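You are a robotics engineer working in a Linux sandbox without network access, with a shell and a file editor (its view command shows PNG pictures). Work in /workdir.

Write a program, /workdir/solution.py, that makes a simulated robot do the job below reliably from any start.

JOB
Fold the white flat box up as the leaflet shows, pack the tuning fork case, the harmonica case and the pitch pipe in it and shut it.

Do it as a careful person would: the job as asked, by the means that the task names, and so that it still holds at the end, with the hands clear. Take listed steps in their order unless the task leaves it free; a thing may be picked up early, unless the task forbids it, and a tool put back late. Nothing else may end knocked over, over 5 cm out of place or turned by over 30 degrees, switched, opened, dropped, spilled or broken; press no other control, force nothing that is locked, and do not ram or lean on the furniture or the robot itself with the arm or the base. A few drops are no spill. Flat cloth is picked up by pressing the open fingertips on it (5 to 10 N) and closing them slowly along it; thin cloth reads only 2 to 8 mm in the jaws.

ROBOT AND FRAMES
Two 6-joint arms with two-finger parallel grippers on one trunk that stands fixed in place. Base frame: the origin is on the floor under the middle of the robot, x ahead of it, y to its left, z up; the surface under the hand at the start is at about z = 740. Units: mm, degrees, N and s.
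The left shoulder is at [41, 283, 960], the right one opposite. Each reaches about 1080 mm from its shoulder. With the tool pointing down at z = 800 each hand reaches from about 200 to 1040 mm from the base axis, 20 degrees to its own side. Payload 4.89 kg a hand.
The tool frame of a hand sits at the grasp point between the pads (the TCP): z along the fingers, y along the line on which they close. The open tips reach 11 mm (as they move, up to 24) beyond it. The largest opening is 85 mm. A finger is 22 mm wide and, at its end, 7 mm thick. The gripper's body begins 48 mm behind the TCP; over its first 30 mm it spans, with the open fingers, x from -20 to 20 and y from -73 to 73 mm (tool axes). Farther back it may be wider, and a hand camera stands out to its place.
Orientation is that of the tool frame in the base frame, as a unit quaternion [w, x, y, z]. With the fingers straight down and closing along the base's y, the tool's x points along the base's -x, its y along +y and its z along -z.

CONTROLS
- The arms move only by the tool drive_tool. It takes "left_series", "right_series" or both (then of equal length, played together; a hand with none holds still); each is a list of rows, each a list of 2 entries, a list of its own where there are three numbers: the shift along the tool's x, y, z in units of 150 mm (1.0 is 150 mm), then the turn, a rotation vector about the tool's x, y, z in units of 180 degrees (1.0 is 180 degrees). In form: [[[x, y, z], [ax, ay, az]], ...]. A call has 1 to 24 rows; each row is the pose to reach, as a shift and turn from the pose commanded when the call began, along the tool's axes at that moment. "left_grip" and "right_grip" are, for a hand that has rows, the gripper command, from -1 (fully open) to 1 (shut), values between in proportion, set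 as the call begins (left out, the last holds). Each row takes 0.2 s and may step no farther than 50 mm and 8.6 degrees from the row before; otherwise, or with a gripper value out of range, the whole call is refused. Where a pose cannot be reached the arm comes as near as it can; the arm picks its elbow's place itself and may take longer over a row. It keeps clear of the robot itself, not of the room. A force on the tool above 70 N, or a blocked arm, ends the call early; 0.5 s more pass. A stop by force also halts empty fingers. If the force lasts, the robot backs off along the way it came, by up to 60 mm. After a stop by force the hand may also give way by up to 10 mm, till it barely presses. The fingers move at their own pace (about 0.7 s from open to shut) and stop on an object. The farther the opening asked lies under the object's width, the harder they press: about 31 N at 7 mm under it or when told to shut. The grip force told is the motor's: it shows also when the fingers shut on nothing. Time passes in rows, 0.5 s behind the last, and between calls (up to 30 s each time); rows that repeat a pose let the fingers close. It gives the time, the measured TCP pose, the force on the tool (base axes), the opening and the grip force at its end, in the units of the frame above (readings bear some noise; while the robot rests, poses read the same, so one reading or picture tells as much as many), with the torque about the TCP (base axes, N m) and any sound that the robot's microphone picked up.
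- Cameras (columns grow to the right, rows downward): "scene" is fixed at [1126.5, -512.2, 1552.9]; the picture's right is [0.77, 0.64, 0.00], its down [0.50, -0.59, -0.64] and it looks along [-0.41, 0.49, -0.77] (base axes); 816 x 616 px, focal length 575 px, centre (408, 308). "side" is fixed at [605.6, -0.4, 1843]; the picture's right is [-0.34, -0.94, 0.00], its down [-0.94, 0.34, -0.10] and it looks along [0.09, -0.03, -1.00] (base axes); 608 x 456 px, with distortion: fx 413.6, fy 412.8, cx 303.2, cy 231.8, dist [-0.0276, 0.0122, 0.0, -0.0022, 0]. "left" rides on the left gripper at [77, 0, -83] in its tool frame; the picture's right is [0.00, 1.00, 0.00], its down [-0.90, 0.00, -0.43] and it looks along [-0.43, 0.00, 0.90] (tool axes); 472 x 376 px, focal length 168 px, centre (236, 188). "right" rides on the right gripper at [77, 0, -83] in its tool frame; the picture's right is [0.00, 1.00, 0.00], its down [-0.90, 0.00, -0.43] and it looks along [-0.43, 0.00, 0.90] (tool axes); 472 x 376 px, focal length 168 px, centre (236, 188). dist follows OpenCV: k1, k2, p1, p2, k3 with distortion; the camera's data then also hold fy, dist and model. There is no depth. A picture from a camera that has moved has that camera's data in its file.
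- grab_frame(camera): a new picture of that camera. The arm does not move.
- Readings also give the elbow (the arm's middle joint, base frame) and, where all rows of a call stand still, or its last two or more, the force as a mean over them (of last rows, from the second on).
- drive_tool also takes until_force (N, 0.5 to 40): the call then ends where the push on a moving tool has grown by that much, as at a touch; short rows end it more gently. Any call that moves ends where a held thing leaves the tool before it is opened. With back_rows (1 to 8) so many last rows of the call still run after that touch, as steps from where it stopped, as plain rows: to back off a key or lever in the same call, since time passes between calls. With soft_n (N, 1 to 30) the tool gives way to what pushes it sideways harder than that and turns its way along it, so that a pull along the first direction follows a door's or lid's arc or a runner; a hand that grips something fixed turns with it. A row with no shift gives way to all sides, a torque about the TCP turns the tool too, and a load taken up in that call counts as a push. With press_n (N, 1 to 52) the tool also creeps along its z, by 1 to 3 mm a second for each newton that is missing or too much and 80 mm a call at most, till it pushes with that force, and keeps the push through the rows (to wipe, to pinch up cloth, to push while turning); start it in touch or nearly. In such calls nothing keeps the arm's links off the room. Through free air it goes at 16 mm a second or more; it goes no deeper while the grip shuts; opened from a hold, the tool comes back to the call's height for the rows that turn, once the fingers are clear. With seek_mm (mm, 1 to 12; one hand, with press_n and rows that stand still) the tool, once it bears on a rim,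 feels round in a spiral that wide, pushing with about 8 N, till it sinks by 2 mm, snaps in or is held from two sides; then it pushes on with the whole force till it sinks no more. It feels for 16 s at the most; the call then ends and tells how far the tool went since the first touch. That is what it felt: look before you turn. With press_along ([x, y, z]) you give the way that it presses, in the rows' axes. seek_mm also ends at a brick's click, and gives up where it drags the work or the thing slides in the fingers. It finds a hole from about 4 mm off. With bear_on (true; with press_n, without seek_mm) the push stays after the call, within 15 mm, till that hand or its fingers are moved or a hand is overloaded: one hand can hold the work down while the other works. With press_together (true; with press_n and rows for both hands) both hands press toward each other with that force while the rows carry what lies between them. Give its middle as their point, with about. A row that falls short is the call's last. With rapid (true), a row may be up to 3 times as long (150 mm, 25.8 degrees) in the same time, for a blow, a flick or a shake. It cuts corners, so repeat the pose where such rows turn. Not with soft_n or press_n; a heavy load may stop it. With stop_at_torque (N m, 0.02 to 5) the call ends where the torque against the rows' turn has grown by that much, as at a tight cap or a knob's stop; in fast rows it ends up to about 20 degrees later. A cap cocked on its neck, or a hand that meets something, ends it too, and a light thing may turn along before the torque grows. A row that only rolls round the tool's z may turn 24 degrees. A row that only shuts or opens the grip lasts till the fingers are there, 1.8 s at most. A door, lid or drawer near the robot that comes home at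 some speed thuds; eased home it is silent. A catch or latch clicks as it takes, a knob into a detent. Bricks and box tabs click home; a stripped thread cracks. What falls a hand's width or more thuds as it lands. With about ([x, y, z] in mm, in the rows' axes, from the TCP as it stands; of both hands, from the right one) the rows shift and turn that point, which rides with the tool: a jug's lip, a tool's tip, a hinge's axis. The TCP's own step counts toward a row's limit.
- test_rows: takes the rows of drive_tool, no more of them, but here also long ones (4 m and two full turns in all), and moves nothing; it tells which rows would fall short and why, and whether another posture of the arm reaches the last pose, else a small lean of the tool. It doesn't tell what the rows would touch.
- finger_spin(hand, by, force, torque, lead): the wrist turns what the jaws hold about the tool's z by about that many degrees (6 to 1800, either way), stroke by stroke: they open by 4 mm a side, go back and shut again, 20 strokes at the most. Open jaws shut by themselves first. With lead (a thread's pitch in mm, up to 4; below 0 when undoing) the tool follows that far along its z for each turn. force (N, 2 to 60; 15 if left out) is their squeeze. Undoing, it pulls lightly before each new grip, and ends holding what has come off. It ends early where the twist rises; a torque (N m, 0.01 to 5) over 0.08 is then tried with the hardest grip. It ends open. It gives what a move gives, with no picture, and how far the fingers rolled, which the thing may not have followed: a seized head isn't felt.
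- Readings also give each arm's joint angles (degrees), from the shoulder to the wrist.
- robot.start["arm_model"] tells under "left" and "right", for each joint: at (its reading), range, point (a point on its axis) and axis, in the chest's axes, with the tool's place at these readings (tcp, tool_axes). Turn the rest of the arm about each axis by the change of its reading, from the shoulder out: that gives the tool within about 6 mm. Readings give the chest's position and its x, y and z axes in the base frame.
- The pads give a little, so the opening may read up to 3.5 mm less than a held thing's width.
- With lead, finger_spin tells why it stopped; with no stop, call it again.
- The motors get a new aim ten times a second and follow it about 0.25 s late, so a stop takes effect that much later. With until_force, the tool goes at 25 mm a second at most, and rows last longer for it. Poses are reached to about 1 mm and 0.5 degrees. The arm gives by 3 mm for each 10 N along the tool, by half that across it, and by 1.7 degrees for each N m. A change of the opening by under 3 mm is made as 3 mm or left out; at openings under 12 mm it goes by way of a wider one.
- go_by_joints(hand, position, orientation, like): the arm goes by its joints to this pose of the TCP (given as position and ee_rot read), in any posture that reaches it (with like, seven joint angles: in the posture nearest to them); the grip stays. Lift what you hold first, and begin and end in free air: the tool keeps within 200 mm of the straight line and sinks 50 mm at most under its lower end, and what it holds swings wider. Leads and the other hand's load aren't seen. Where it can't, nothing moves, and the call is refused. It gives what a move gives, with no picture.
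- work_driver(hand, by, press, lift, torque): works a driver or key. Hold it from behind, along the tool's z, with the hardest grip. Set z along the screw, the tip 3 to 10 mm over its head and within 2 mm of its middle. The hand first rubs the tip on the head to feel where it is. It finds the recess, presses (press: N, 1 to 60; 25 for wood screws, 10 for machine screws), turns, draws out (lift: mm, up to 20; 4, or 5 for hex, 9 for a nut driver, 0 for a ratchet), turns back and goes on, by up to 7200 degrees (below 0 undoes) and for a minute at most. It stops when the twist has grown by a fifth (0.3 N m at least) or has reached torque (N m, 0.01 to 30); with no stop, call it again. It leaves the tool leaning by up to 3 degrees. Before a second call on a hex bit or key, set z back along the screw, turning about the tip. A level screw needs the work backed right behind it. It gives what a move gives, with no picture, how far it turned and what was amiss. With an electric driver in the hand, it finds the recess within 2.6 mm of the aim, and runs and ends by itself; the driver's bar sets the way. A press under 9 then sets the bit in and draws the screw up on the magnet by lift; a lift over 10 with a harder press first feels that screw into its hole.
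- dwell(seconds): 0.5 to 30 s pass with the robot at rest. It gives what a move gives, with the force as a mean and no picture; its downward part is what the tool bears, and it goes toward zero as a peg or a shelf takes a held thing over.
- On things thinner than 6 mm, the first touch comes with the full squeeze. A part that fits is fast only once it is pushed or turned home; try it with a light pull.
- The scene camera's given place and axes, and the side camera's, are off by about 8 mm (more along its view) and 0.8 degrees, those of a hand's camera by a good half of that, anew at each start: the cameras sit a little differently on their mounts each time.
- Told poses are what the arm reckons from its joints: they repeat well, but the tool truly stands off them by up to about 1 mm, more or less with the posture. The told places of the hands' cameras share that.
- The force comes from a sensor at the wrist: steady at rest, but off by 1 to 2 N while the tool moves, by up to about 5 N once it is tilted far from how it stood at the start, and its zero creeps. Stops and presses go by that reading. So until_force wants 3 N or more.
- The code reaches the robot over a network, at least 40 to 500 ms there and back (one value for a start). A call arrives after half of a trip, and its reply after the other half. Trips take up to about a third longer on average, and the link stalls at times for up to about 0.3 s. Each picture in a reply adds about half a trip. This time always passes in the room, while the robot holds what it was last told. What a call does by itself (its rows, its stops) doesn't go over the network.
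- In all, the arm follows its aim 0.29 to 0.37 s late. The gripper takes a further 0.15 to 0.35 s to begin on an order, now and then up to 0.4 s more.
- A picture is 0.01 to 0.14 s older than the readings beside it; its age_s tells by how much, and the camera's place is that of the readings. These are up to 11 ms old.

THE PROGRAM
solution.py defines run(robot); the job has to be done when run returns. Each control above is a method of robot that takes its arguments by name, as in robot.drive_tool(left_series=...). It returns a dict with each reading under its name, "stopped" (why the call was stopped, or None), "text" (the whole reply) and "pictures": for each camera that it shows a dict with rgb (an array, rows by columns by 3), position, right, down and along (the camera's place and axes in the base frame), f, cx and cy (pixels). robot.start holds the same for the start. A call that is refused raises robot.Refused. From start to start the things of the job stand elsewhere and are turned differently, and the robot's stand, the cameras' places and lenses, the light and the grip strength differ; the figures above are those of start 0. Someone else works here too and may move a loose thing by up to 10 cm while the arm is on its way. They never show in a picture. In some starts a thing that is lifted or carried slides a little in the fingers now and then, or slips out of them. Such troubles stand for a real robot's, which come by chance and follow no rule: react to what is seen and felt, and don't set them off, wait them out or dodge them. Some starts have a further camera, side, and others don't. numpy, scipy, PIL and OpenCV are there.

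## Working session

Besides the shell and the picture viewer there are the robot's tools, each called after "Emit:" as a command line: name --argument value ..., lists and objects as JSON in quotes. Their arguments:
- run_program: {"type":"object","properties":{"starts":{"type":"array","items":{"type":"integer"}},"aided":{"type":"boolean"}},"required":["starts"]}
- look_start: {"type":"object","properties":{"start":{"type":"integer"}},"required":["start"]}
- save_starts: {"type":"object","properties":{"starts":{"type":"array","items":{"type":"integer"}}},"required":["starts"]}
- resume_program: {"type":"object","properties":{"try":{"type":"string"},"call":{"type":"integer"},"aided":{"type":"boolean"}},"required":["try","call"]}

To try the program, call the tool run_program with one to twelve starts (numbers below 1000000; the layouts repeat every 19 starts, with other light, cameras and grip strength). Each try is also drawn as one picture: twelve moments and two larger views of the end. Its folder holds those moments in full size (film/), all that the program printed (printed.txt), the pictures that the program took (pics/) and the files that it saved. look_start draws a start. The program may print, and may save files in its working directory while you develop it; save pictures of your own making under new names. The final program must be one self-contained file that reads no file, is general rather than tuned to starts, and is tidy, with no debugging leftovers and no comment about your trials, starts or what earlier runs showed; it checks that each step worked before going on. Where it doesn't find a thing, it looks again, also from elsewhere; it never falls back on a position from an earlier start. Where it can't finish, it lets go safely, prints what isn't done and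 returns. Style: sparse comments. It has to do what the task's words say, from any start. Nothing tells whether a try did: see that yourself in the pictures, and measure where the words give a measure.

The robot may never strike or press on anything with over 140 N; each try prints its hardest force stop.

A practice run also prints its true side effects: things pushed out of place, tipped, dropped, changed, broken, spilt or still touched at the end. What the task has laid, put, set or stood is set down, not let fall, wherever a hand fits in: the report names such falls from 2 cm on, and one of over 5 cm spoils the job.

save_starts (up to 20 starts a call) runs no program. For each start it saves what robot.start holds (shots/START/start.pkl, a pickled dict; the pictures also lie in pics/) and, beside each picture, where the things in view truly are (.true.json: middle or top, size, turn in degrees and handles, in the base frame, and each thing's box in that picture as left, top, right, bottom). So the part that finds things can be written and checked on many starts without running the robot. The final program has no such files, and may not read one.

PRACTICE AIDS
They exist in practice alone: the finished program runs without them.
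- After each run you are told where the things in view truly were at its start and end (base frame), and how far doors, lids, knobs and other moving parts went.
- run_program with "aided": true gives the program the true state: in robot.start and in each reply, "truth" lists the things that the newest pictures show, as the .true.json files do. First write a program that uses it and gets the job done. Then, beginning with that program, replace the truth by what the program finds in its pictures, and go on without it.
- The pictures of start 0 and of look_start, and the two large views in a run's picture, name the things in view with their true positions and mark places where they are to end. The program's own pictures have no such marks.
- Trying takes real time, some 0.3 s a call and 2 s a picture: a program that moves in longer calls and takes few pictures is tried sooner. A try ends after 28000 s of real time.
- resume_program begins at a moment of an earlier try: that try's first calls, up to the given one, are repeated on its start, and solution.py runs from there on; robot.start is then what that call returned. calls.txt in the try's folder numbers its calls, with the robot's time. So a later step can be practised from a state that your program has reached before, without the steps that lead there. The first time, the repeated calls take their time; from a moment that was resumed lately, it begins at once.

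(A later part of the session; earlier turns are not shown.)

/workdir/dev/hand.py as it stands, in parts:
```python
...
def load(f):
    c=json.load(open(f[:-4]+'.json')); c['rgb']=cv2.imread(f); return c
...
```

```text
truly, at the start (base frame, mm): white flat box middle [728.0, -148.0, 741.0], turned 33.0 degrees; tuning fork case middle [697.0, 410.0, 750.0], turned -81.0 degrees; white flat box inside top [727.0, -146.0, 743.0], turned 33.0 degrees; harmonica case middle [692.0, -453.0, 752.0], turned -82.0 degrees; pitch pipe middle [859.0, -472.0, 749.0], turned 59.0 degrees; white flat box lid flap middle [563.0, 106.0, 741.0], turned to 0.0 degrees (shut 90.0, open 0.0); white flat box lid middle [615.0, 25.0, 741.0], turned to 0.0 degrees (shut 90.0, open 0.0); white flat box left front ear middle [685.0, -304.0, 741.0], turned to -0.0 degrees (shut 90.0, open 0.0); white flat box left lid wing middle [521.0, -32.0, 741.0], turned to 0.0 degrees (shut 90.0, open 0.0); white flat box left side middle [627.0, -214.0, 741.0], turned to 0.0 degrees (shut 90.0, open 0.0); white flat box right lid wing middle [706.0, 88.0, 741.0], turned to 0.0 degrees (shut 90.0, open 0.0); white flat box back wall middle [670.0, -59.0, 741.0], turned to -0.0 degrees (shut 90.0, open 0.0); white flat box front wall middle [786.0, -236.0, 741.0], turned to -0.0 degrees (shut 90.0, open 0.0); white flat box wall top middle [801.0, -259.0, 741.0], turned to -0.0 degrees (shut 90.0, open 0.0); white flat box inner wall middle [815.0, -282.0, 741.0], turned to -0.0 degrees (shut 90.0, open 0.0); white flat box left back ear middle [570.0, -125.0, 741.0], turned to 0.0 degrees (shut 90.0, open 0.0)
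truly, at the end (base frame, mm): white flat box middle [610.0, -84.0, 741.0], turned 0.0 degrees; tuning fork case middle [596.0, -31.0, 753.0], turned 1.0 degrees; white flat box inside top [610.0, -82.0, 743.0], turned 0.0 degrees; harmonica case middle [580.0, -111.0, 755.0], turned 0.0 degrees; pitch pipe middle [664.0, -81.0, 752.0], turned 34.0 degrees; white flat box wall top middle [610.0, -163.0, 790.0], turned to 88.1 degrees (shut 90.0, open 0.0); white flat box front wall middle [610.0, -166.0, 766.0], turned to 89.4 degrees (shut 90.0, open 0.0); white flat box inner wall middle [610.0, -159.0, 766.0], turned to 91.0 degrees (shut 90.0, open 0.0); white flat box left front ear middle [543.0, -163.0, 766.0], turned to 89.6 degrees (shut 90.0, open 0.0); white flat box lid flap middle [610.0, -154.0, 763.0], turned to 84.7 degrees (shut 90.0, open 0.0); white flat box right front ear middle [678.0, -162.0, 766.0], turned to 89.6 degrees (shut 90.0, open 0.0); white flat box lid middle [610.0, -77.0, 786.0], turned to 94.9 degrees (shut 90.0, open 0.0); white flat box left side middle [513.0, -85.0, 766.0], turned to 90.0 degrees (shut 90.0, open 0.0); white flat box left lid wing middle [517.0, -80.0, 768.0], turned to 89.2 degrees (shut 90.0, open 0.0); white flat box right side middle [706.0, -83.0, 766.0], turned to 89.7 degrees (shut 90.0, open 0.0); white flat box right lid wing middle [702.0, -79.0, 768.0], turned to 89.1 degrees (shut 90.0, open 0.0)
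truly, parts that move: white flat box lid flap turns from 90 (shut) to 0 (open) degrees: 0 at the start, -0.1 to 113.2 on the way, 84.7 at the end; white flat box lid turns from 90 (shut) to 0 (open) degrees: 0 at the start, -0.8 to 95 on the way, 94.9 at the end; white flat box left front ear turns from 90 (shut) to 0 (open) degrees: -0 at the start, -78.4 to 144.2 on the way, 89.6 at the end; white flat box left lid wing turns from 90 (shut) to 0 (open) degrees: 0 at the start, 0 to 172 on the way, 89.2 at the end; white flat box left side turns from 90 (shut) to 0 (open) degrees: 0 at the start, -0.5 to 161.2 on the way, 90 at the end; white flat box right lid wing turns from 90 (shut) to 0 (open) degrees: 0 at the start, 0 to 172 on the way, 89.1 at the end; white flat box back wall turns from 90 (shut) to 0 (open) degrees: -0 at the start, -0.1 to 90.6 on the way, 87.5 at the end; white flat box front wall turns from 90 (shut) to 0 (open) degrees: -0 at the start, -0 to 91 on the way, 89.4 at the end
The box is folded, packed and shut.

start 509: the program ran to its end; ended at 527 s after 264 calls; force stops 0; side effects: none; picture: runs/040_start509/film.png
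truly, at the start (base frame, mm): white flat box middle [747.0, -39.0, 741.0], turned 12.0 degrees; tuning fork case middle [679.0, 365.0, 750.0], turned 150.0 degrees; white flat box inside top [747.0, -38.0, 743.0], turned 12.0 degrees; harmonica case middle [703.0, -300.0, 752.0], turned -176.0 degrees; pitch pipe middle [877.0, -371.0, 749.0], turned -166.0 degrees; white flat box left lid wing middle [595.0, 142.0, 741.0], turned to 0.0 degrees (shut 90.0, open 0.0); white flat box left back ear middle [607.0, 38.0, 741.0], turned to 0.0 degrees (shut 90.0, open 0.0); white flat box lid middle [704.0, 162.0, 741.0], turned to 0.0 degrees (shut 90.0, open 0.0); white flat box lid flap middle [684.0, 256.0, 741.0], turned to 0.0 degrees (shut 90.0, open 0.0); white flat box back wall middle [725.0, 64.0, 741.0], turned to -0.0 degrees (shut 90.0, open 0.0); white flat box left side middle [629.0, -65.0, 741.0], turned to 0.0 degrees (shut 90.0, open 0.0); white flat box right lid wing middle [811.0, 189.0, 741.0], turned to 0.0 degrees (shut 90.0, open 0.0); white flat box right back ear middle [843.0, 89.0, 741.0], turned to 0.0 degrees (shut 90.0, open 0.0); white flat box left front ear middle [652.0, -170.0, 741.0], turned to -0.0 degrees (shut 90.0, open 0.0); white flat box right side middle [865.0, -14.0, 741.0], turned to 0.0 degrees (shut 90.0, open 0.0); white flat box inner wall middle [781.0, -196.0, 741.0], turned to 0.0 degrees (shut 90.0, open 0.0)
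truly, at the end (base frame, mm): white flat box middle [662.0, -41.0, 741.0], turned 1.0 degrees; tuning fork case middle [648.0, 11.0, 753.0], turned -179.0 degrees; white flat box inside top [662.0, -40.0, 743.0], turned 1.0 degrees; harmonica case middle [630.0, -66.0, 755.0], turned -179.0 degrees; pitch pipe middle [716.0, -36.0, 752.0], turned 170.0 degrees; white flat box wall top middle [663.0, -120.0, 790.0], turned to 88.6 degrees (shut 90.0, open 0.0); white flat box left front ear middle [596.0, -121.0, 765.0], turned to 89.6 degrees (shut 90.0, open 0.0); white flat box front wall middle [663.0, -123.0, 766.0], turned to 89.4 degrees (shut 90.0, open 0.0); white flat box inner wall middle [663.0, -116.0, 766.0], turned to 90.5 degrees (shut 90.0, open 0.0); white flat box lid flap middle [663.0, -111.0, 763.0], turned to 84.7 degrees (shut 90.0, open 0.0); white flat box right front ear middle [730.0, -119.0, 766.0], turned to 89.6 degrees (shut 90.0, open 0.0); white flat box lid middle [662.0, -34.0, 786.0], turned to 94.9 degrees (shut 90.0, open 0.0); white flat box left side middle [566.0, -43.0, 766.0], turned to 90.3 degrees (shut 90.0, open 0.0); white flat box left lid wing middle [570.0, -38.0, 768.0], turned to 89.8 degrees (shut 90.0, open 0.0); white flat box left back ear middle [592.0, 36.0, 765.0], turned to 89.4 degrees (shut 90.0, open 0.0); white flat box back wall middle [661.0, 41.0, 766.0], turned to 87.5 degrees (shut 90.0, open 0.0)
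truly, parts that move: white flat box left lid wing turns from 90 (shut) to 0 (open) degrees: 0 at the start, 0 to 171.6 on the way, 89.8 at the end; white flat box left back ear turns from 90 (shut) to 0 (open) degrees: 0 at the start, -78.9 to 172 on the way, 89.4 at the end; white flat box lid turns from 90 (shut) to 0 (open) degrees: 0 at the start, -0.7 to 95 on the way, 94.9 at the end; white flat box lid flap turns from 90 (shut) to 0 (open) degrees: 0 at the start, 0 to 111.8 on the way, 84.7 at the end; white flat box back wall turns from 90 (shut) to 0 (open) degrees: -0 at the start, -0.1 to 90.6 on the way, 87.5 at the end; white flat box left side turns from 90 (shut) to 0 (open) degrees: 0 at the start, -0.1 to 161.5 on the way, 90.3 at the end; white flat box right lid wing turns from 90 (shut) to 0 (open) degrees: 0 at the start, 0 to 172 on the way, 90.4 at the end; white flat box right back ear turns from 90 (shut) to 0 (open) degrees: 0 at the start, -63.8 to 172 on the way, 89.4 at the end
The box is folded, packed and shut.

start 510: the program ran to its end; ended at 527 s after 286 calls; force stops 0; side effects: none; picture: runs/040_start510/film.png
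truly, at the start (base frame, mm): white flat box middle [692.0, 88.0, 741.0], turned -158.0 degrees; tuning fork case middle [834.0, 394.0, 750.0], turned 114.0 degrees; white flat box inside top [693.0, 87.0, 743.0], turned -158.0 degrees; harmonica case middle [972.0, -353.0, 752.0], turned -104.0 degrees; pitch pipe middle [803.0, -354.0, 749.0], turned 147.0 degrees; white flat box right lid wing middle [670.0, -147.0, 741.0], turned to 0.0 degrees (shut 90.0, open 0.0); white flat box right back ear middle [621.0, -55.0, 741.0], turned to 0.0 degrees (shut 90.0, open 0.0); white flat box right front ear middle [540.0, 142.0, 741.0], turned to -0.0 degrees (shut 90.0, open 0.0); white flat box inner wall middle [631.0, 236.0, 741.0], turned to 0.0 degrees (shut 90.0, open 0.0); white flat box wall top middle [641.0, 212.0, 741.0], turned to -0.0 degrees (shut 90.0, open 0.0); white flat box front wall middle [652.0, 186.0, 741.0], turned to -0.0 degrees (shut 90.0, open 0.0); white flat box lid middle [771.0, -102.0, 741.0], turned to 0.0 degrees (shut 90.0, open 0.0); white flat box right side middle [580.0, 42.0, 741.0], turned to 0.0 degrees (shut 90.0, open 0.0); white flat box lid flap middle [807.0, -191.0, 741.0], turned to 0.0 degrees (shut 90.0, open 0.0); white flat box back wall middle [732.0, -9.0, 741.0], turned to -0.0 degrees (shut 90.0, open 0.0); white flat box left front ear middle [762.0, 234.0, 741.0], turned to -0.0 degrees (shut 90.0, open 0.0)
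truly, at the end (base frame, mm): white flat box middle [661.0, 81.0, 741.0], turned -179.0 degrees; tuning fork case middle [647.0, 28.0, 753.0], turned -179.0 degrees; white flat box inside top [661.0, 79.0, 743.0], turned -179.0 degrees; harmonica case middle [634.0, 106.0, 755.0], turned -179.0 degrees; pitch pipe middle [716.0, 80.0, 752.0], turned 173.0 degrees; white flat box wall top middle [660.0, 159.0, 790.0], turned to 88.5 degrees (shut 90.0, open 0.0); white flat box right front ear middle [592.0, 158.0, 766.0], turned to 89.6 degrees (shut 90.0, open 0.0); white flat box front wall middle [659.0, 162.0, 766.0], turned to 89.4 degrees (shut 90.0, open 0.0); white flat box inner wall middle [660.0, 155.0, 766.0], turned to 90.6 degrees (shut 90.0, open 0.0); white flat box lid flap middle [660.0, 151.0, 763.0], turned to 84.7 degrees (shut 90.0, open 0.0); white flat box left front ear middle [727.0, 160.0, 766.0], turned to 89.6 degrees (shut 90.0, open 0.0); white flat box lid middle [661.0, 73.0, 786.0], turned to 94.9 degrees (shut 90.0, open 0.0); white flat box right side middle [564.0, 79.0, 766.0], turned to 89.9 degrees (shut 90.0, open 0.0); white flat box right lid wing middle [569.0, 74.0, 768.0], turned to 89.6 degrees (shut 90.0, open 0.0); white flat box left side middle [758.0, 82.0, 766.0], turned to 89.7 degrees (shut 90.0, open 0.0); white flat box left lid wing middle [753.0, 77.0, 768.0], turned to 89.8 degrees (shut 90.0, open 0.0)
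truly, parts that move: white flat box right lid wing turns from 90 (shut) to 0 (open) degrees: 0 at the start, 0 to 172 on the way, 89.6 at the end; white flat box right back ear turns from 90 (shut) to 0 (open) degrees: 0 at the start, -78.9 to 172 on the way, 89.4 at the end; white flat box right front ear turns from 90 (shut) to 0 (open) degrees: -0 at the start, -78.9 to 145.8 on the way, 89.6 at the end; white flat box inner wall turns from 90 (shut) to 0 (open) degrees: 0 at the start, 0 to 108.2 on the way, 90.6 at the end; white flat box wall top turns from 90 (shut) to 0 (open) degrees: -0 at the start, -0.1 to 98.5 on the way, 88.5 at the end; white flat box front wall turns from 90 (shut) to 0 (open) degrees: -0 at the start, -0 to 91.2 on the way, 89.4 at the end; white flat box lid turns from 90 (shut) to 0 (open) degrees: 0 at the start, -0.8 to 95 on the way, 94.9 at the end; white flat box right side turns from 90 (shut) to 0 (open) degrees: 0 at the start, -1.2 to 161.4 on the way, 89.9 at the end
The box is folded, packed and shut.

start 511: the program ran to its end; ended at 598 s after 322 calls; force stops 0; side effects: none; picture: runs/040_start511/film.png
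truly, at the start (base frame, mm): white flat box middle [838.0, -138.0, 741.0], turned 30.0 degrees; tuning fork case middle [830.0, 258.0, 750.0], turned 172.0 degrees; white flat box inside top [838.0, -137.0, 743.0], turned 30.0 degrees; harmonica case middle [712.0, -384.0, 752.0], turned 68.0 degrees; pitch pipe middle [805.0, -430.0, 749.0], turned 140.0 degrees; white flat box left lid wing middle [638.0, -12.0, 741.0], turned to 0.0 degrees (shut 90.0, open 0.0); white flat box lid flap middle [688.0, 124.0, 741.0], turned to 0.0 degrees (shut 90.0, open 0.0); white flat box lid middle [736.0, 40.0, 741.0], turned to 0.0 degrees (shut 90.0, open 0.0); white flat box left front ear middle [788.0, -292.0, 741.0], turned to -0.0 degrees (shut 90.0, open 0.0); white flat box left back ear middle [682.0, -107.0, 741.0], turned to 0.0 degrees (shut 90.0, open 0.0); white flat box left side middle [734.0, -198.0, 741.0], turned to 0.0 degrees (shut 90.0, open 0.0); white flat box back wall middle [786.0, -47.0, 741.0], turned to -0.0 degrees (shut 90.0, open 0.0); white flat box right lid wing middle [830.0, 98.0, 741.0], turned to 0.0 degrees (shut 90.0, open 0.0)
truly, at the end (base frame, mm): white flat box middle [713.0, -83.0, 741.0], turned 0.0 degrees; tuning fork case middle [699.0, -29.0, 753.0], turned -180.0 degrees; white flat box inside top [713.0, -81.0, 743.0], turned 0.0 degrees; harmonica case middle [686.0, -108.0, 755.0], turned 0.0 degrees; pitch pipe middle [766.0, -81.0, 752.0], turned 115.0 degrees; white flat box left front ear middle [645.0, -161.0, 766.0], turned to 89.6 degrees (shut 90.0, open 0.0); white flat box wall top middle [713.0, -161.0, 790.0], turned to 89.6 degrees (shut 90.0, open 0.0); white flat box front wall middle [713.0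, -164.0, 766.0], turned to 89.4 degrees (shut 90.0, open 0.0); white flat box inner wall middle [713.0, -157.0, 766.0], turned to 89.6 degrees (shut 90.0, open 0.0); white flat box lid flap middle [713.0, -153.0, 763.0], turned to 84.7 degrees (shut 90.0, open 0.0); white flat box right front ear middle [780.0, -161.0, 766.0], turned to 89.6 degrees (shut 90.0, open 0.0); white flat box left side middle [616.0, -83.0, 766.0], turned to 90.0 degrees (shut 90.0, open 0.0); white flat box left lid wing middle [620.0, -78.0, 768.0], turned to 88.3 degrees (shut 90.0, open 0.0); white flat box lid middle [713.0, -76.0, 786.0], turned to 94.9 degrees (shut 90.0, open 0.0); white flat box right lid wing middle [805.0, -78.0, 768.0], turned to 89.2 degrees (shut 90.0, open 0.0); white flat box right side middle [809.0, -82.0, 766.0], turned to 89.7 degrees (shut 90.0, open 0.0)
truly, parts that move: white flat box left lid wing turns from 90 (shut) to 0 (open) degrees: 0 at the start, 0 to 171.1 on the way, 88.3 at the end; white flat box lid flap turns from 90 (shut) to 0 (open) degrees: 0 at the start, -0.1 to 112.7 on the way, 84.7 at the end; white flat box lid turns from 90 (shut) to 0 (open) degrees: 0 at the start, -0.8 to 95 on the way, 94.9 at the end; white flat box left front ear turns from 90 (shut) to 0 (open) degrees: -0 at the start, -78.4 to 145.4 on the way, 89.6 at the end; white flat box left back ear turns from 90 (shut) to 0 (open) degrees: 0 at the start, -78.3 to 172 on the way, 89.4 at the end; white flat box left side turns from 90 (shut) to 0 (open) degrees: 0 at the start, -1.6 to 161.1 on the way, 90 at the end; white flat box back wall turns from 90 (shut) to 0 (open) degrees: -0 at the start, -0.1 to 90.6 on the way, 87.5 at the end; white flat box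 right lid wing turns from 90 (shut) to 0 (open) degrees: 0 at the start, 0 to 172 on the way, 89.2 at the end
The box is folded, packed and shut.
```

View /workdir/runs/040_start511/film.png

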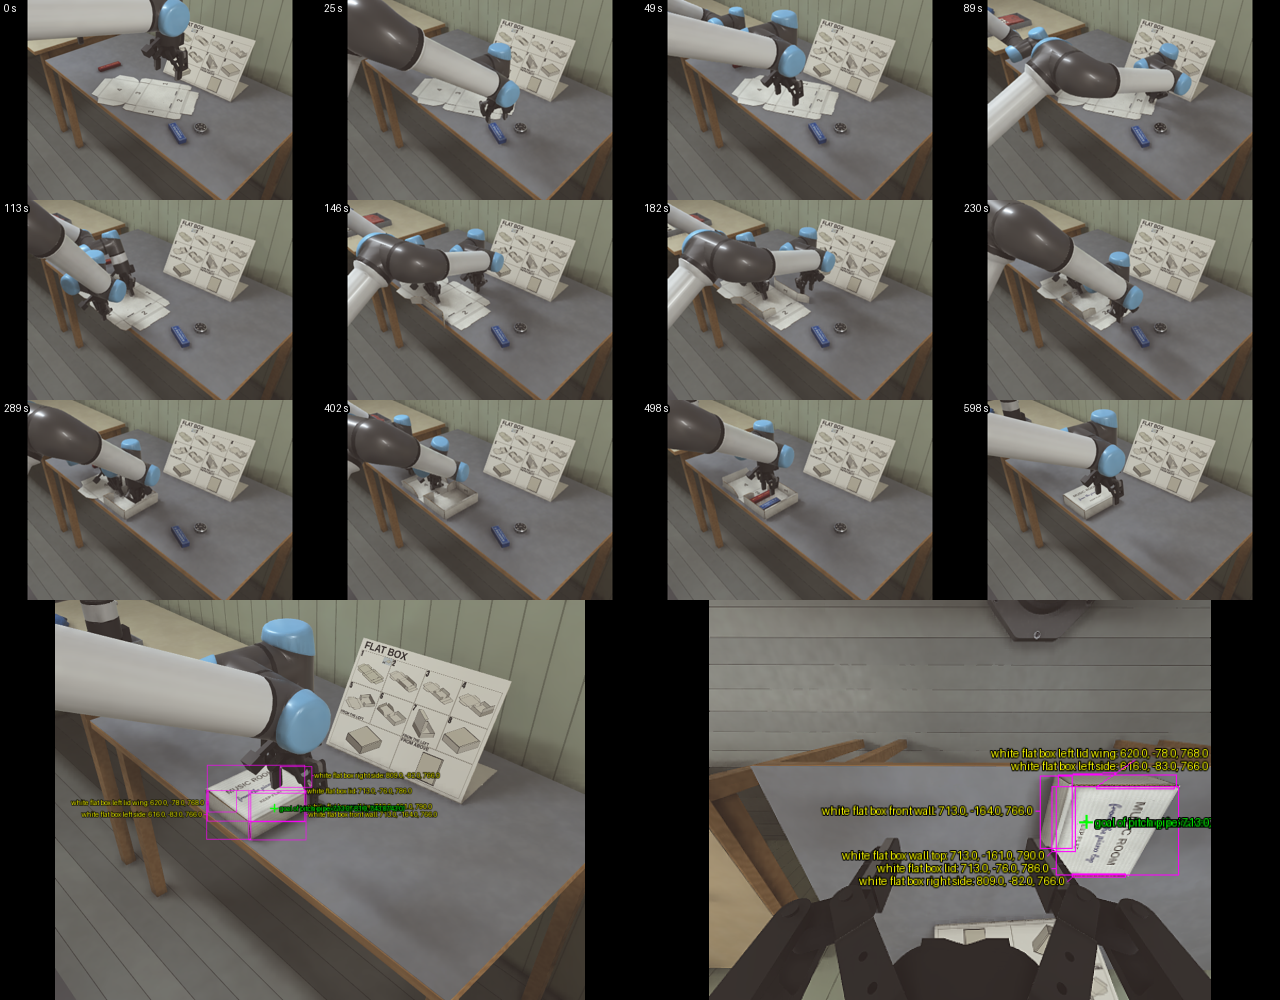

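```bash
cd /workdir && ls runs/040_start511 && head -20 runs/040_start511/calls.txt | cut -c1-260 && for s in 500 501 502 503 504 505 506 507 508 509 510 511; do echo $s $(wc -l < runs/040_start$s/calls.txt) $(grep -c grab_frame runs/040_start$s/calls.txt) $(cat runs/040_start$s/printed.txt); done
```

```text
calls.txt
film
film.png
pics
printed.txt
solution.py
1 1.9 s drive_tool
2 2.0 s grab_frame
3 2.2 s grab_frame
4 5.6 s drive_tool
5 5.7 s grab_frame
6 5.9 s grab_frame
7 10.1 s drive_tool
8 10.2 s grab_frame
9 10.3 s grab_frame
10 12.6 s drive_tool
11 12.7 s grab_frame
12 12.8 s grab_frame
13 18.1 s drive_tool
14 20.3 s drive_tool
15 20.4 s grab_frame
16 22.9 s drive_tool
17 25.3 s drive_tool
18 25.4 s grab_frame
19 28.1 s drive_tool
20 28.2 s grab_frame
500 301 58 The box is folded, packed and shut.
501 281 53 The box is folded, packed and shut.
502 283 52 The box is folded, packed and shut.
503 291 55 The box is folded, packed and shut.
504 304 55 The box is folded, packed and shut.
505 293 58 The box is folded, packed and shut.
506 292 57 The box is folded, packed and shut.
507 279 54 The box is folded, packed and shut.
508 296 54 The box is folded, packed and shut.
509 264 49 The box is folded, packed and shut.
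510 286 51 The box is folded, packed and shut.
511 322 60 The box is folded, packed and shut.
```

```bash
cd /workdir && ls runs/040_start511/pics | head -8 && cat runs/040_start511/pics/$(ls runs/040_start511/pics | grep json | sed -n 8p) && cat > /tmp/seq.py <<'E'
import json,glob,sys,re,os
for d in sorted(glob.glob('runs/040_start*')):
    calls=[l.split() for l in open(d+'/calls.txt')]
    js=sorted(glob.glob(d+'/pics/*.json'))
    grabs=[c for c in calls if c[3]=='grab_frame']
    # sequence: P = pair of views, s = single view, numbers = drive calls between
    out=[];n=0;i=0
    while i<len(calls):
        if calls[i][3]=='grab_frame':
            pair=i+1<len(calls) and calls[i+1][3]=='grab_frame'
            out.append(f"{n}{'P' if pair else 's'}");n=0;i+=2 if pair else 1
        else: n+=1;i+=1
    print(d[-3:],len(js),' '.join(out))
E
python3 /tmp/seq.py
```

```text
000_left.json
000_left.png
000_right.json
000_right.png
000_scene.json
000_scene.png
000_side.json
000_side.png
{"position": [736.8, -314.5, 998.0], "right": [-0.9845, 0.1758, -0.0011], "down": [0.1584, 0.8894, 0.4288], "along": [0.0764, 0.422, -0.9034], "f": 168.2, "cx": 236.0, "cy": 188.0, "age_s": 0.04}500 62 1P 1P 1P 1P 2s 2s 2P 2P 2P 2s 2P 7P 1P 13P 13P 12P 14P 36P 13P 13P 13P 13P 1P 2s 8s 2P 2s 8s 2P 2s 8s 8s 2P 31P
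501 57 1P 1P 1P 1P 2s 2s 2s 2P 2s 8s 2P 7P 1P 13P 13P 12P 14P 36P 13P 13P 13P 1P 2s 8s 2P 2s 8s 2P 2s 8s 2P 31P
502 56 1P 1P 1P 1P 2s 2s 2s 2P 7P 6P 1P 13P 13P 12P 14P 37P 13P 13P 13P 1P 2s 8s 2P 2s 8s 2P 2s 8s 8s 2P 31P
503 59 1P 1P 1P 1P 2s 2s 2s 2P 2s 8s 2P 7P 1P 13P 13P 12P 14P 36P 13P 13P 13P 1P 2s 8s 2P 2s 7s 1s 8s 2P 2s 8s 2P 31P
504 59 1P 1P 1P 1P 2s 2s 2s 2P 7P 1P 13P 13P 13P 12P 14P 36P 13P 13P 13P 13P 1P 2s 8s 2P 2s 8s 2P 2s 6s 1s 8s 2P 31P
505 62 1P 1P 1P 1P 2s 2s 2P 2P 2s 2P 2s 8s 2P 6P 1P 2s 14P 13P 12P 14P 36P 13P 13P 13P 1P 2s 9s 2P 2s 8s 2P 2s 8s 2P 31P
506 61 1P 1P 1P 1P 2s 2s 2P 2P 2s 2P 6P 1P 13P 13P 12P 14P 36P 13P 13P 13P 1P 2s 8s 2P 2s 6s 1s 9s 2P 2s 6s 1s 9s 2P 31P
507 58 1P 1P 1P 1P 2s 2s 2s 2P 2s 1s 2P 7P 1P 2s 14P 13P 13P 14P 36P 13P 13P 13P 1P 2s 8s 2P 2s 8s 2P 2s 8s 2P 31P
508 58 1P 1P 1P 1P 2s 2s 2s 2P 7P 1P 2s 1s 14P 13P 12P 14P 36P 13P 13P 13P 13P 1P 2s 9s 2P 2s 8s 2P 2s 8s 8s 2P 31P
509 53 1P 1P 1P 1P 2s 2s 2s 2P 6P 1P 13P 13P 12P 14P 36P 13P 13P 13P 1P 2s 8s 2P 2s 8s 2P 2s 8s 2P 31P
510 55 1P 1P 1P 1P 2s 2s 2s 2P 7P 1P 13P 13P 12P 14P 37P 13P 13P 13P 1P 2s 8s 2P 2s 8s 9s 8s 2P 2s 9s 2P 31P
511 64 1P 1P 1P 1P 2s 2s 1s 2P 2s 8s 2P 2s 8s 2P 7P 1P 13P 13P 12P 14P 37P 13P 13P 13P 13P 1P 2s 9s 2P 2s 8s 8s 2P 2s 8s 2P 31P
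```

```bash
cd /workdir && cat > /tmp/mont.py <<'E'
import json,glob,sys,cv2,numpy as np
rows=[]
for s in sys.argv[2:]:
    d='runs/040_start'+s
    calls=[l.split() for l in open(d+'/calls.txt')]
    js=sorted(j for j in glob.glob(d+'/pics/*.json') if '/000_' not in j)
    gi=[i for i,c in enumerate(calls) if c[3]=='grab_frame']
    assert len(gi)==len(js),(len(gi),len(js))
    singles=[(i,j) for i,j in zip(gi,js) if i-1 not in gi and i+1 not in gi and i>150]
    ims=[]
    for i,j in singles[:10]:
        im=cv2.imread(j[:-5]+'.png')[20:300,86:386].copy()
        p=json.load(open(j))['position']
        cv2.putText(im,f"{s} c{i+1} {calls[i][1]}s {p[0]:.0f},{p[1]:.0f}",(2,14),0,0.5,(0,255,255),1)
        ims.append(im)
    ims+= [np.zeros_like(ims[0])]*(10-len(ims))
    rows+= [np.hstack(ims[:5]),np.hstack(ims[5:])]
cv2.imwrite(sys.argv[1],np.vstack(rows))
E
python3 /tmp/mont.py /tmp/m1.png 510 511 && python3 /tmp/mont.py /tmp/m2.png 503 506
```

```text
(no output)
```

View /tmp/m1.png

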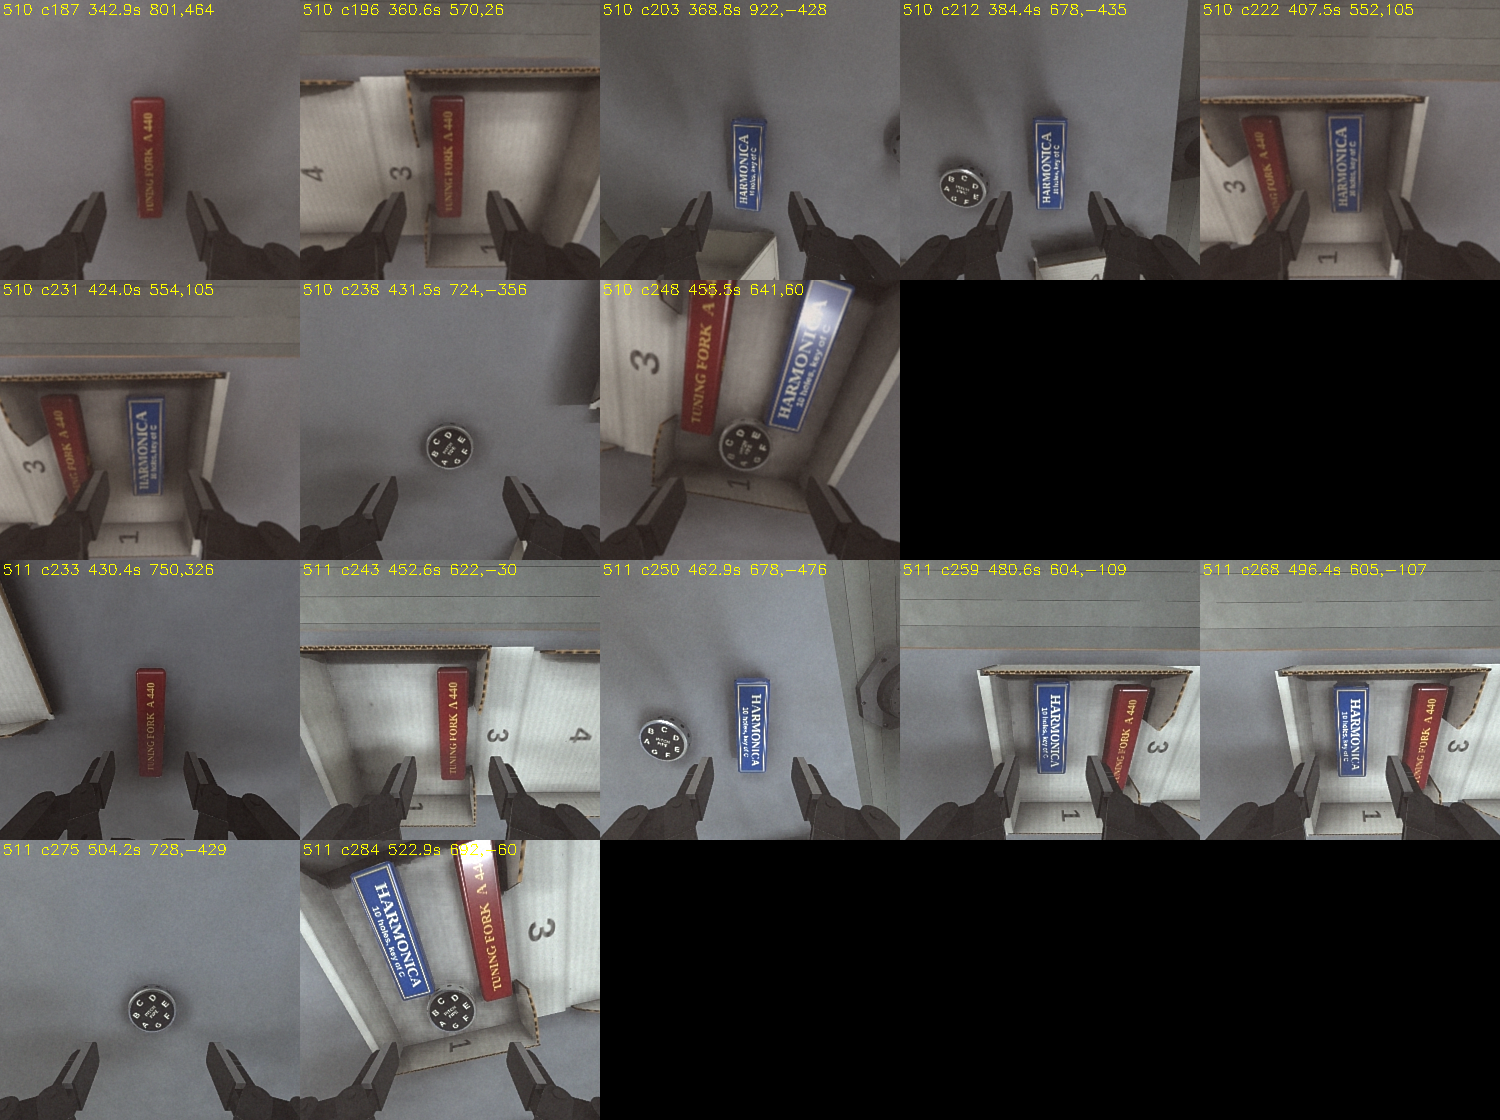

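View /tmp/m2.png

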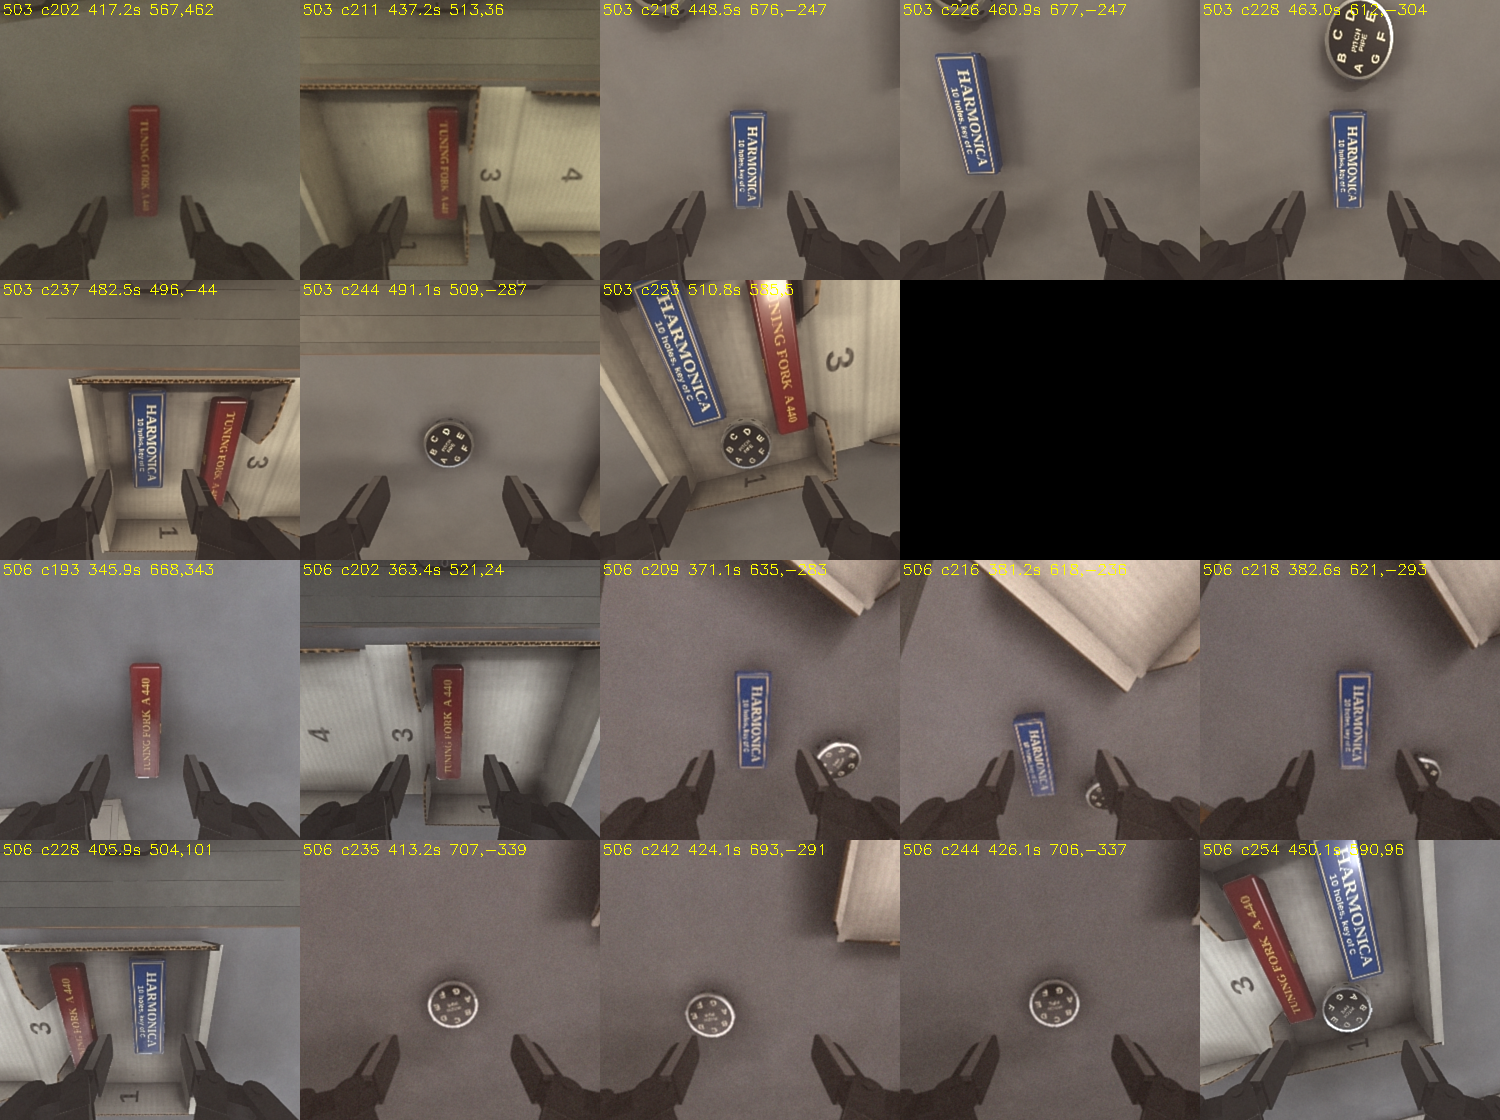

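```bash
cd /workdir && cat dev/mock.py && cat dev/mockhook.py && python3 -c "
import pickle
L=pickle.load(open('dev/lay.pkl','rb'))
print(type(L))
for k in range(19): print(k,L[k])
"; nproc
```

```text
import sys,json,glob,pickle,importlib.util; sys.path.insert(0,'/workdir/dev')
from kin import *
class Mock:
    class Refused(Exception): pass
    def __init__(s,start,verbose=False):
        s.k=start; s.job=None; s.text=''; s.start=pickle.load(open(f'/workdir/shots/{start}/start.pkl','rb')); T={}
        for f in glob.glob(f'/workdir/shots/{start}/pics/*.true.json'):
            for t in json.load(open(f))['things']: T[t['name']]=t
        s.truth=s.start['truth']=list(T.values()); s.arm={h:Arm(h) for h in ('left','right')}; s.cmd={}; s.w={}; s.t=0; s.n=0; s.v=verbose; s.warn=[]
        for h,a in s.arm.items():
            s.cmd[h]=(np.array(s.start[h+'_position']),np.diag([-1.,1,-1])); a.q,_=a.ik(*s.cmd[h]); s.w[h]=85
    def reply(s,stopped=None):
        r={'stopped':stopped,'text':s.text,'time':s.t,'truth':s.truth,'pictures':{}}
        for h,(p,R) in s.cmd.items():
            q=Ro.from_matrix(R).as_quat(); r.update({h+'_position':p.tolist(),h+'_ee_rot':[q[3],*q[:3]],h+'_ft_force':[0,0,0],h+'_torque':[0,0,0],h+'_width':9.6 if s.w[h]<1 else s.w[h]+8*(round(s.w[h]) in (22,26,46)),h+'_gripper_force':0,h+'_joint angles':np.insert(np.degrees(s.arm[h].q),2,0).tolist()})
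        return r
    def grab_frame(s,camera):
        s.n+=1; return {'truth':s.truth,'pictures':s.start['pictures']}
    def dwell(s,seconds): s.t+=seconds; s.n+=1; return s.reply()
    def drive_tool(s,**k):
        s.text='click, click' if k.get('press_n')==23 else ''; s.n+=1; c0=dict(s.cmd); hs=[h for h in s.arm if h+'_series' in k]; n=len(k[hs[0]+'_series']); assert 1<=n<=24 and all(len(k[h+'_series'])==n for h in hs)
        for h in hs:
            if h+'_grip' in k: s.w[h]=(1-k[h+'_grip'])*42.5
        worst=(1e9,); err=0; el=999; low=1e9; j6=0; lf=999
        for i in range(n):
            for h in hs:
                d,rv=k[h+'_series'][i]; p=c0[h][0]+c0[h][1]@np.array(d)*150; R=c0[h][1]@Ro.from_rotvec(np.array(rv)*np.pi).as_matrix()
                assert np.linalg.norm(p-s.cmd[h][0])<=50.01 and np.degrees(Ro.from_matrix(R@s.cmd[h][1].T).magnitude())<=8.61
                s.cmd[h]=(p,R); a=s.arm[h]; a.q,e=a.ik(p,R); err=max(err,e); el=min(el,np.degrees(a.q[2])); j6=max(j6,abs(np.degrees(a.q[5])))
            S=[a.spheres(a.q,s.w[h]) for h,a in s.arm.items()]; g,ij=gap(*S)
            if g<worst[0]: worst=(g,i,[int(x) if x<NH else 'arm%d'%(x-NH) for x in ij])
            if s.job and i%2==(n-1)%2:
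                B=s.job.leaflet.place(s.body); X=np.vstack(S); X=X[X[:,0]>s.job.leaflet.o[0]-150]
                if len(X): lf=min(lf,(np.linalg.norm(B[::3,None]-X[:,:3],axis=2)-X[:,3]).min())
            low=min(low,min((x[NH:,2]-x[NH:,3]).min() for x in S))
        s.t+=n*.2+.8
        if s.v or err>.5 or worst[0]<15 or el<20 or low<800 or j6>165 or lf<20:
            import traceback
            st=[f.name+':%d'%f.lineno for f in traceback.extract_stack() if f.filename.endswith('solution.py') and f.name not in('move','go','run','_drive','<lambda>')]
            print('   MOCK #%d'%s.n,'/'.join(st[-3:]),hs,'err %.1f elbow %.0f j6 %.0f low %.0f gap %.0f leaflet %.0f'%(err,el,j6,low,worst[0],lf),worst[1:])
        return s.reply()
if __name__=='__main__':
    sp=importlib.util.spec_from_file_location('sol','/workdir/solution.py'); m=importlib.util.module_from_spec(sp); sp.loader.exec_module(m); Mock.body=m.LEAFLET_BODY
    for st in sys.argv[1:]:
        r=Mock(int(st)); print('start',st); m.run(r); print(' time %.0f calls %d'%(r.t,r.n))

import json,glob,pickle
LAY=pickle.load(open('/workdir/dev/lay.pkl','rb'))
def _survey(s):
    c,a,s.edge,lf,T=LAY[s.arms.robot.k%19]; s.box=Frame(c,half_turn(a),1 if abs(a)<90 else -1); s.leaflet=Frame(*lf)
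    s.look_wide()
    for yaw in (80,-55,0): s.look_at_box(60,yaw)
    s.front_hand,s.lid_hand=('right','left')[::s.box.side]; s.arms.robot.job=s
    for it in s.items: it.frame=Frame(*T[it.name])
    for it in s.items: s.locate(it)
Job.survey=_survey; Job.view=lambda s,h:None; Job.relocate=lambda s:s.look_at_box(); Job.contrast=lambda *a,**k:1; Item.shows_in=lambda *a:False; Item.measure=lambda *a:True
Job.things_stayed=lambda s:s.look_wide()
_fold=Job.fold; Job.fold=lambda s,*a,**k:(_fold(s,*a,**k)[0]*0+1,True)
_carry=Job.carry
def carry(s,it,g,goal,h):
    a=it.frame.o[:2].round(); _carry(s,it,g,goal,h); print('  ',it.name[:4],a,'->',it.frame.o[:2].round(),'open',g[2]-it.width,'cam %.0f'%np.degrees(np.arctan2(-g[1][1,0],-g[1][0,0])),end=';')
Job.carry=carry
_drag=Job.drag
def drag(s,r): print('   drag',r[0].o[:2].round(),r[-1].o[:2].round(),end=';'); _drag(s,r)
Job.drag=drag
<class 'dict'>
0 ([808.0, -11.0], np.float64(2.354992860528467), 600, (array([1045.,  -30.,  740.]), 0), {'tuning fork case': ([805.0, 409.0, 750.0], 58.0), 'harmonica case': ([864.0, -349.0, 752.0], -27.0), 'pitch pipe': ([667.0, -214.0, 749.0], 57.0)})
1 ([793.0, -28.0], np.float64(26.343190603408505), 600, (array([1045.,   10.,  740.]), 15), {'tuning fork case': ([794.0, 371.0, 750.0], 103.0), 'harmonica case': ([737.0, -357.0, 752.0], 173.0), 'pitch pipe': ([1031.0, -286.0, 749.0], -126.0)})
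2 ([616.0, 74.0], np.float64(179.13382310544807), 450, (array([855.,   0., 740.]), 0), {'tuning fork case': ([705.0, 345.0, 750.0], 167.0), 'harmonica case': ([853.0, -453.0, 752.0], 176.0), 'pitch pipe': ([597.0, -407.0, 749.0], 2.0)})
3 ([706.0, -64.0], np.float64(23.84928121506698), 550, (array([995.,  35., 740.]), 0), {'tuning fork case': ([860.0, 430.0, 750.0], -72.0), 'harmonica case': ([746.0, -302.0, 752.0], 59.0), 'pitch pipe': ([854.0, -306.0, 749.0], 55.0)})
4 ([682.0, -114.0], np.float64(14.756152548312302), 500, (array([ 890., -140.,  740.]), -27), {'tuning fork case': ([608.0, 295.0, 750.0], 20.0), 'harmonica case': ([605.0, -416.0, 752.0], -155.0), 'pitch pipe': ([792.0, -398.0, 749.0], -47.0)})
5 ([784.0, 138.0], np.float64(124.0), 500, (array([ 995., -145.,  740.]), 6), {'tuning fork case': ([601.0, 315.0, 750.0], 117.0), 'harmonica case': ([644.0, -291.0, 752.0], -151.0), 'pitch pipe': ([845.0, -280.0, 749.0], -23.0)})
6 ([642.0, 105.0], np.float64(3.723325655368081), 450, (array([845., 150., 740.]), -9), {'tuning fork case': ([675.0, 518.0, 750.0], -69.0), 'harmonica case': ([618.0, -307.0, 752.0], -158.0), 'pitch pipe': ([906.0, -155.0, 749.0], -155.0)})
7 ([736.0, -9.0], np.float64(-13.616061941913351), 550, (array([1030.,   80.,  740.]), -6), {'tuning fork case': ([824.0, 396.0, 750.0], 172.0), 'harmonica case': ([831.0, -275.0, 752.0], 70.0), 'pitch pipe': ([659.0, -227.0, 749.0], -35.0)})
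8 ([752.0, 59.0], np.float64(50.17855750107343), 550, (array([995.,  85., 740.]), 9), {'tuning fork case': ([702.0, 476.0, 750.0], -24.0), 'harmonica case': ([621.0, -311.0, 752.0], 69.0), 'pitch pipe': ([931.0, -316.0, 749.0], 90.0)})
9 ([789.0, 48.0], np.float64(13.0), 500, (array([980., 200., 740.]), 6), {'tuning fork case': ([644.0, 455.0, 750.0], -6.0), 'harmonica case': ([750.0, -268.0, 752.0], -18.0), 'pitch pipe': ([562.0, -186.0, 749.0], 150.0)})
10 ([649.0, -17.0], np.float64(-15.178999853061299), 450, (array([900.,  75., 740.]), 15), {'tuning fork case': ([699.0, 382.0, 750.0], 119.0), 'harmonica case': ([569.0, -386.0, 752.0], -131.0), 'pitch pipe': ([712.0, -326.0, 749.0], 158.0)})
11 ([626.0, -86.0], np.float64(6.586682584507581), 450, (array([885., -40., 740.]), -6), {'tuning fork case': ([589.0, 314.0, 750.0], -156.0), 'harmonica case': ([631.0, -410.0, 752.0], -2.0), 'pitch pipe': ([814.0, -390.0, 749.0], -133.0)})
12 ([651.0, 56.0], np.float64(157.64680231301062), 500, (array([905., 105., 740.]), 12), {'tuning fork case': ([744.0, 345.0, 750.0], -178.0), 'harmonica case': ([672.0, -348.0, 752.0], -60.0), 'pitch pipe': ([783.0, -339.0, 749.0], -75.0)})
13 ([755.0, -45.0], np.float64(8.200146059498799), 500, (array([980., -55., 740.]), 6), {'tuning fork case': ([769.0, 392.0, 750.0], -100.0), 'harmonica case': ([716.0, -313.0, 752.0], -62.0), 'pitch pipe': ([832.0, -331.0, 749.0], -161.0)})
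14 ([728.0, -148.0], np.float64(33.0), 500, (array([950., -60., 740.]), -12), {'tuning fork case': ([697.0, 410.0, 750.0], -81.0), 'harmonica case': ([692.0, -453.0, 752.0], -82.0), 'pitch pipe': ([859.0, -472.0, 749.0], 59.0)})
15 ([747.0, -39.0], np.float64(12.11206959484542), 550, (array([960., -35., 740.]), 3), {'tuning fork case': ([679.0, 365.0, 750.0], 150.0), 'harmonica case': ([703.0, -301.0, 752.0], -176.0), 'pitch pipe': ([877.0, -372.0, 749.0], -166.0)})
16 ([692.0, 88.0], np.float64(-157.59962147478794), 550, (array([985., -30., 740.]), -6), {'tuning fork case': ([834.0, 394.0, 750.0], 114.0), 'harmonica case': ([972.0, -353.0, 752.0], -104.0), 'pitch pipe': ([803.0, -354.0, 749.0], 147.0)})
17 ([838.0, -138.0], np.float64(29.8371201968866), 600, (array([1040., -195.,  740.]), 6), {'tuning fork case': ([830.0, 258.0, 750.0], 172.0), 'harmonica case': ([712.0, -384.0, 752.0], 68.0), 'pitch pipe': ([805.0, -430.0, 749.0], 140.0)})
18 ([621.0, 124.0], np.float64(-164.94072634340571), 450, (array([935., 100., 740.]), 0), {'tuning fork case': ([794.0, 427.0, 750.0], 116.0), 'harmonica case': ([620.0, -300.0, 752.0], -79.0), 'pitch pipe': ([857.0, -231.0, 749.0], -31.0)})
2
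```

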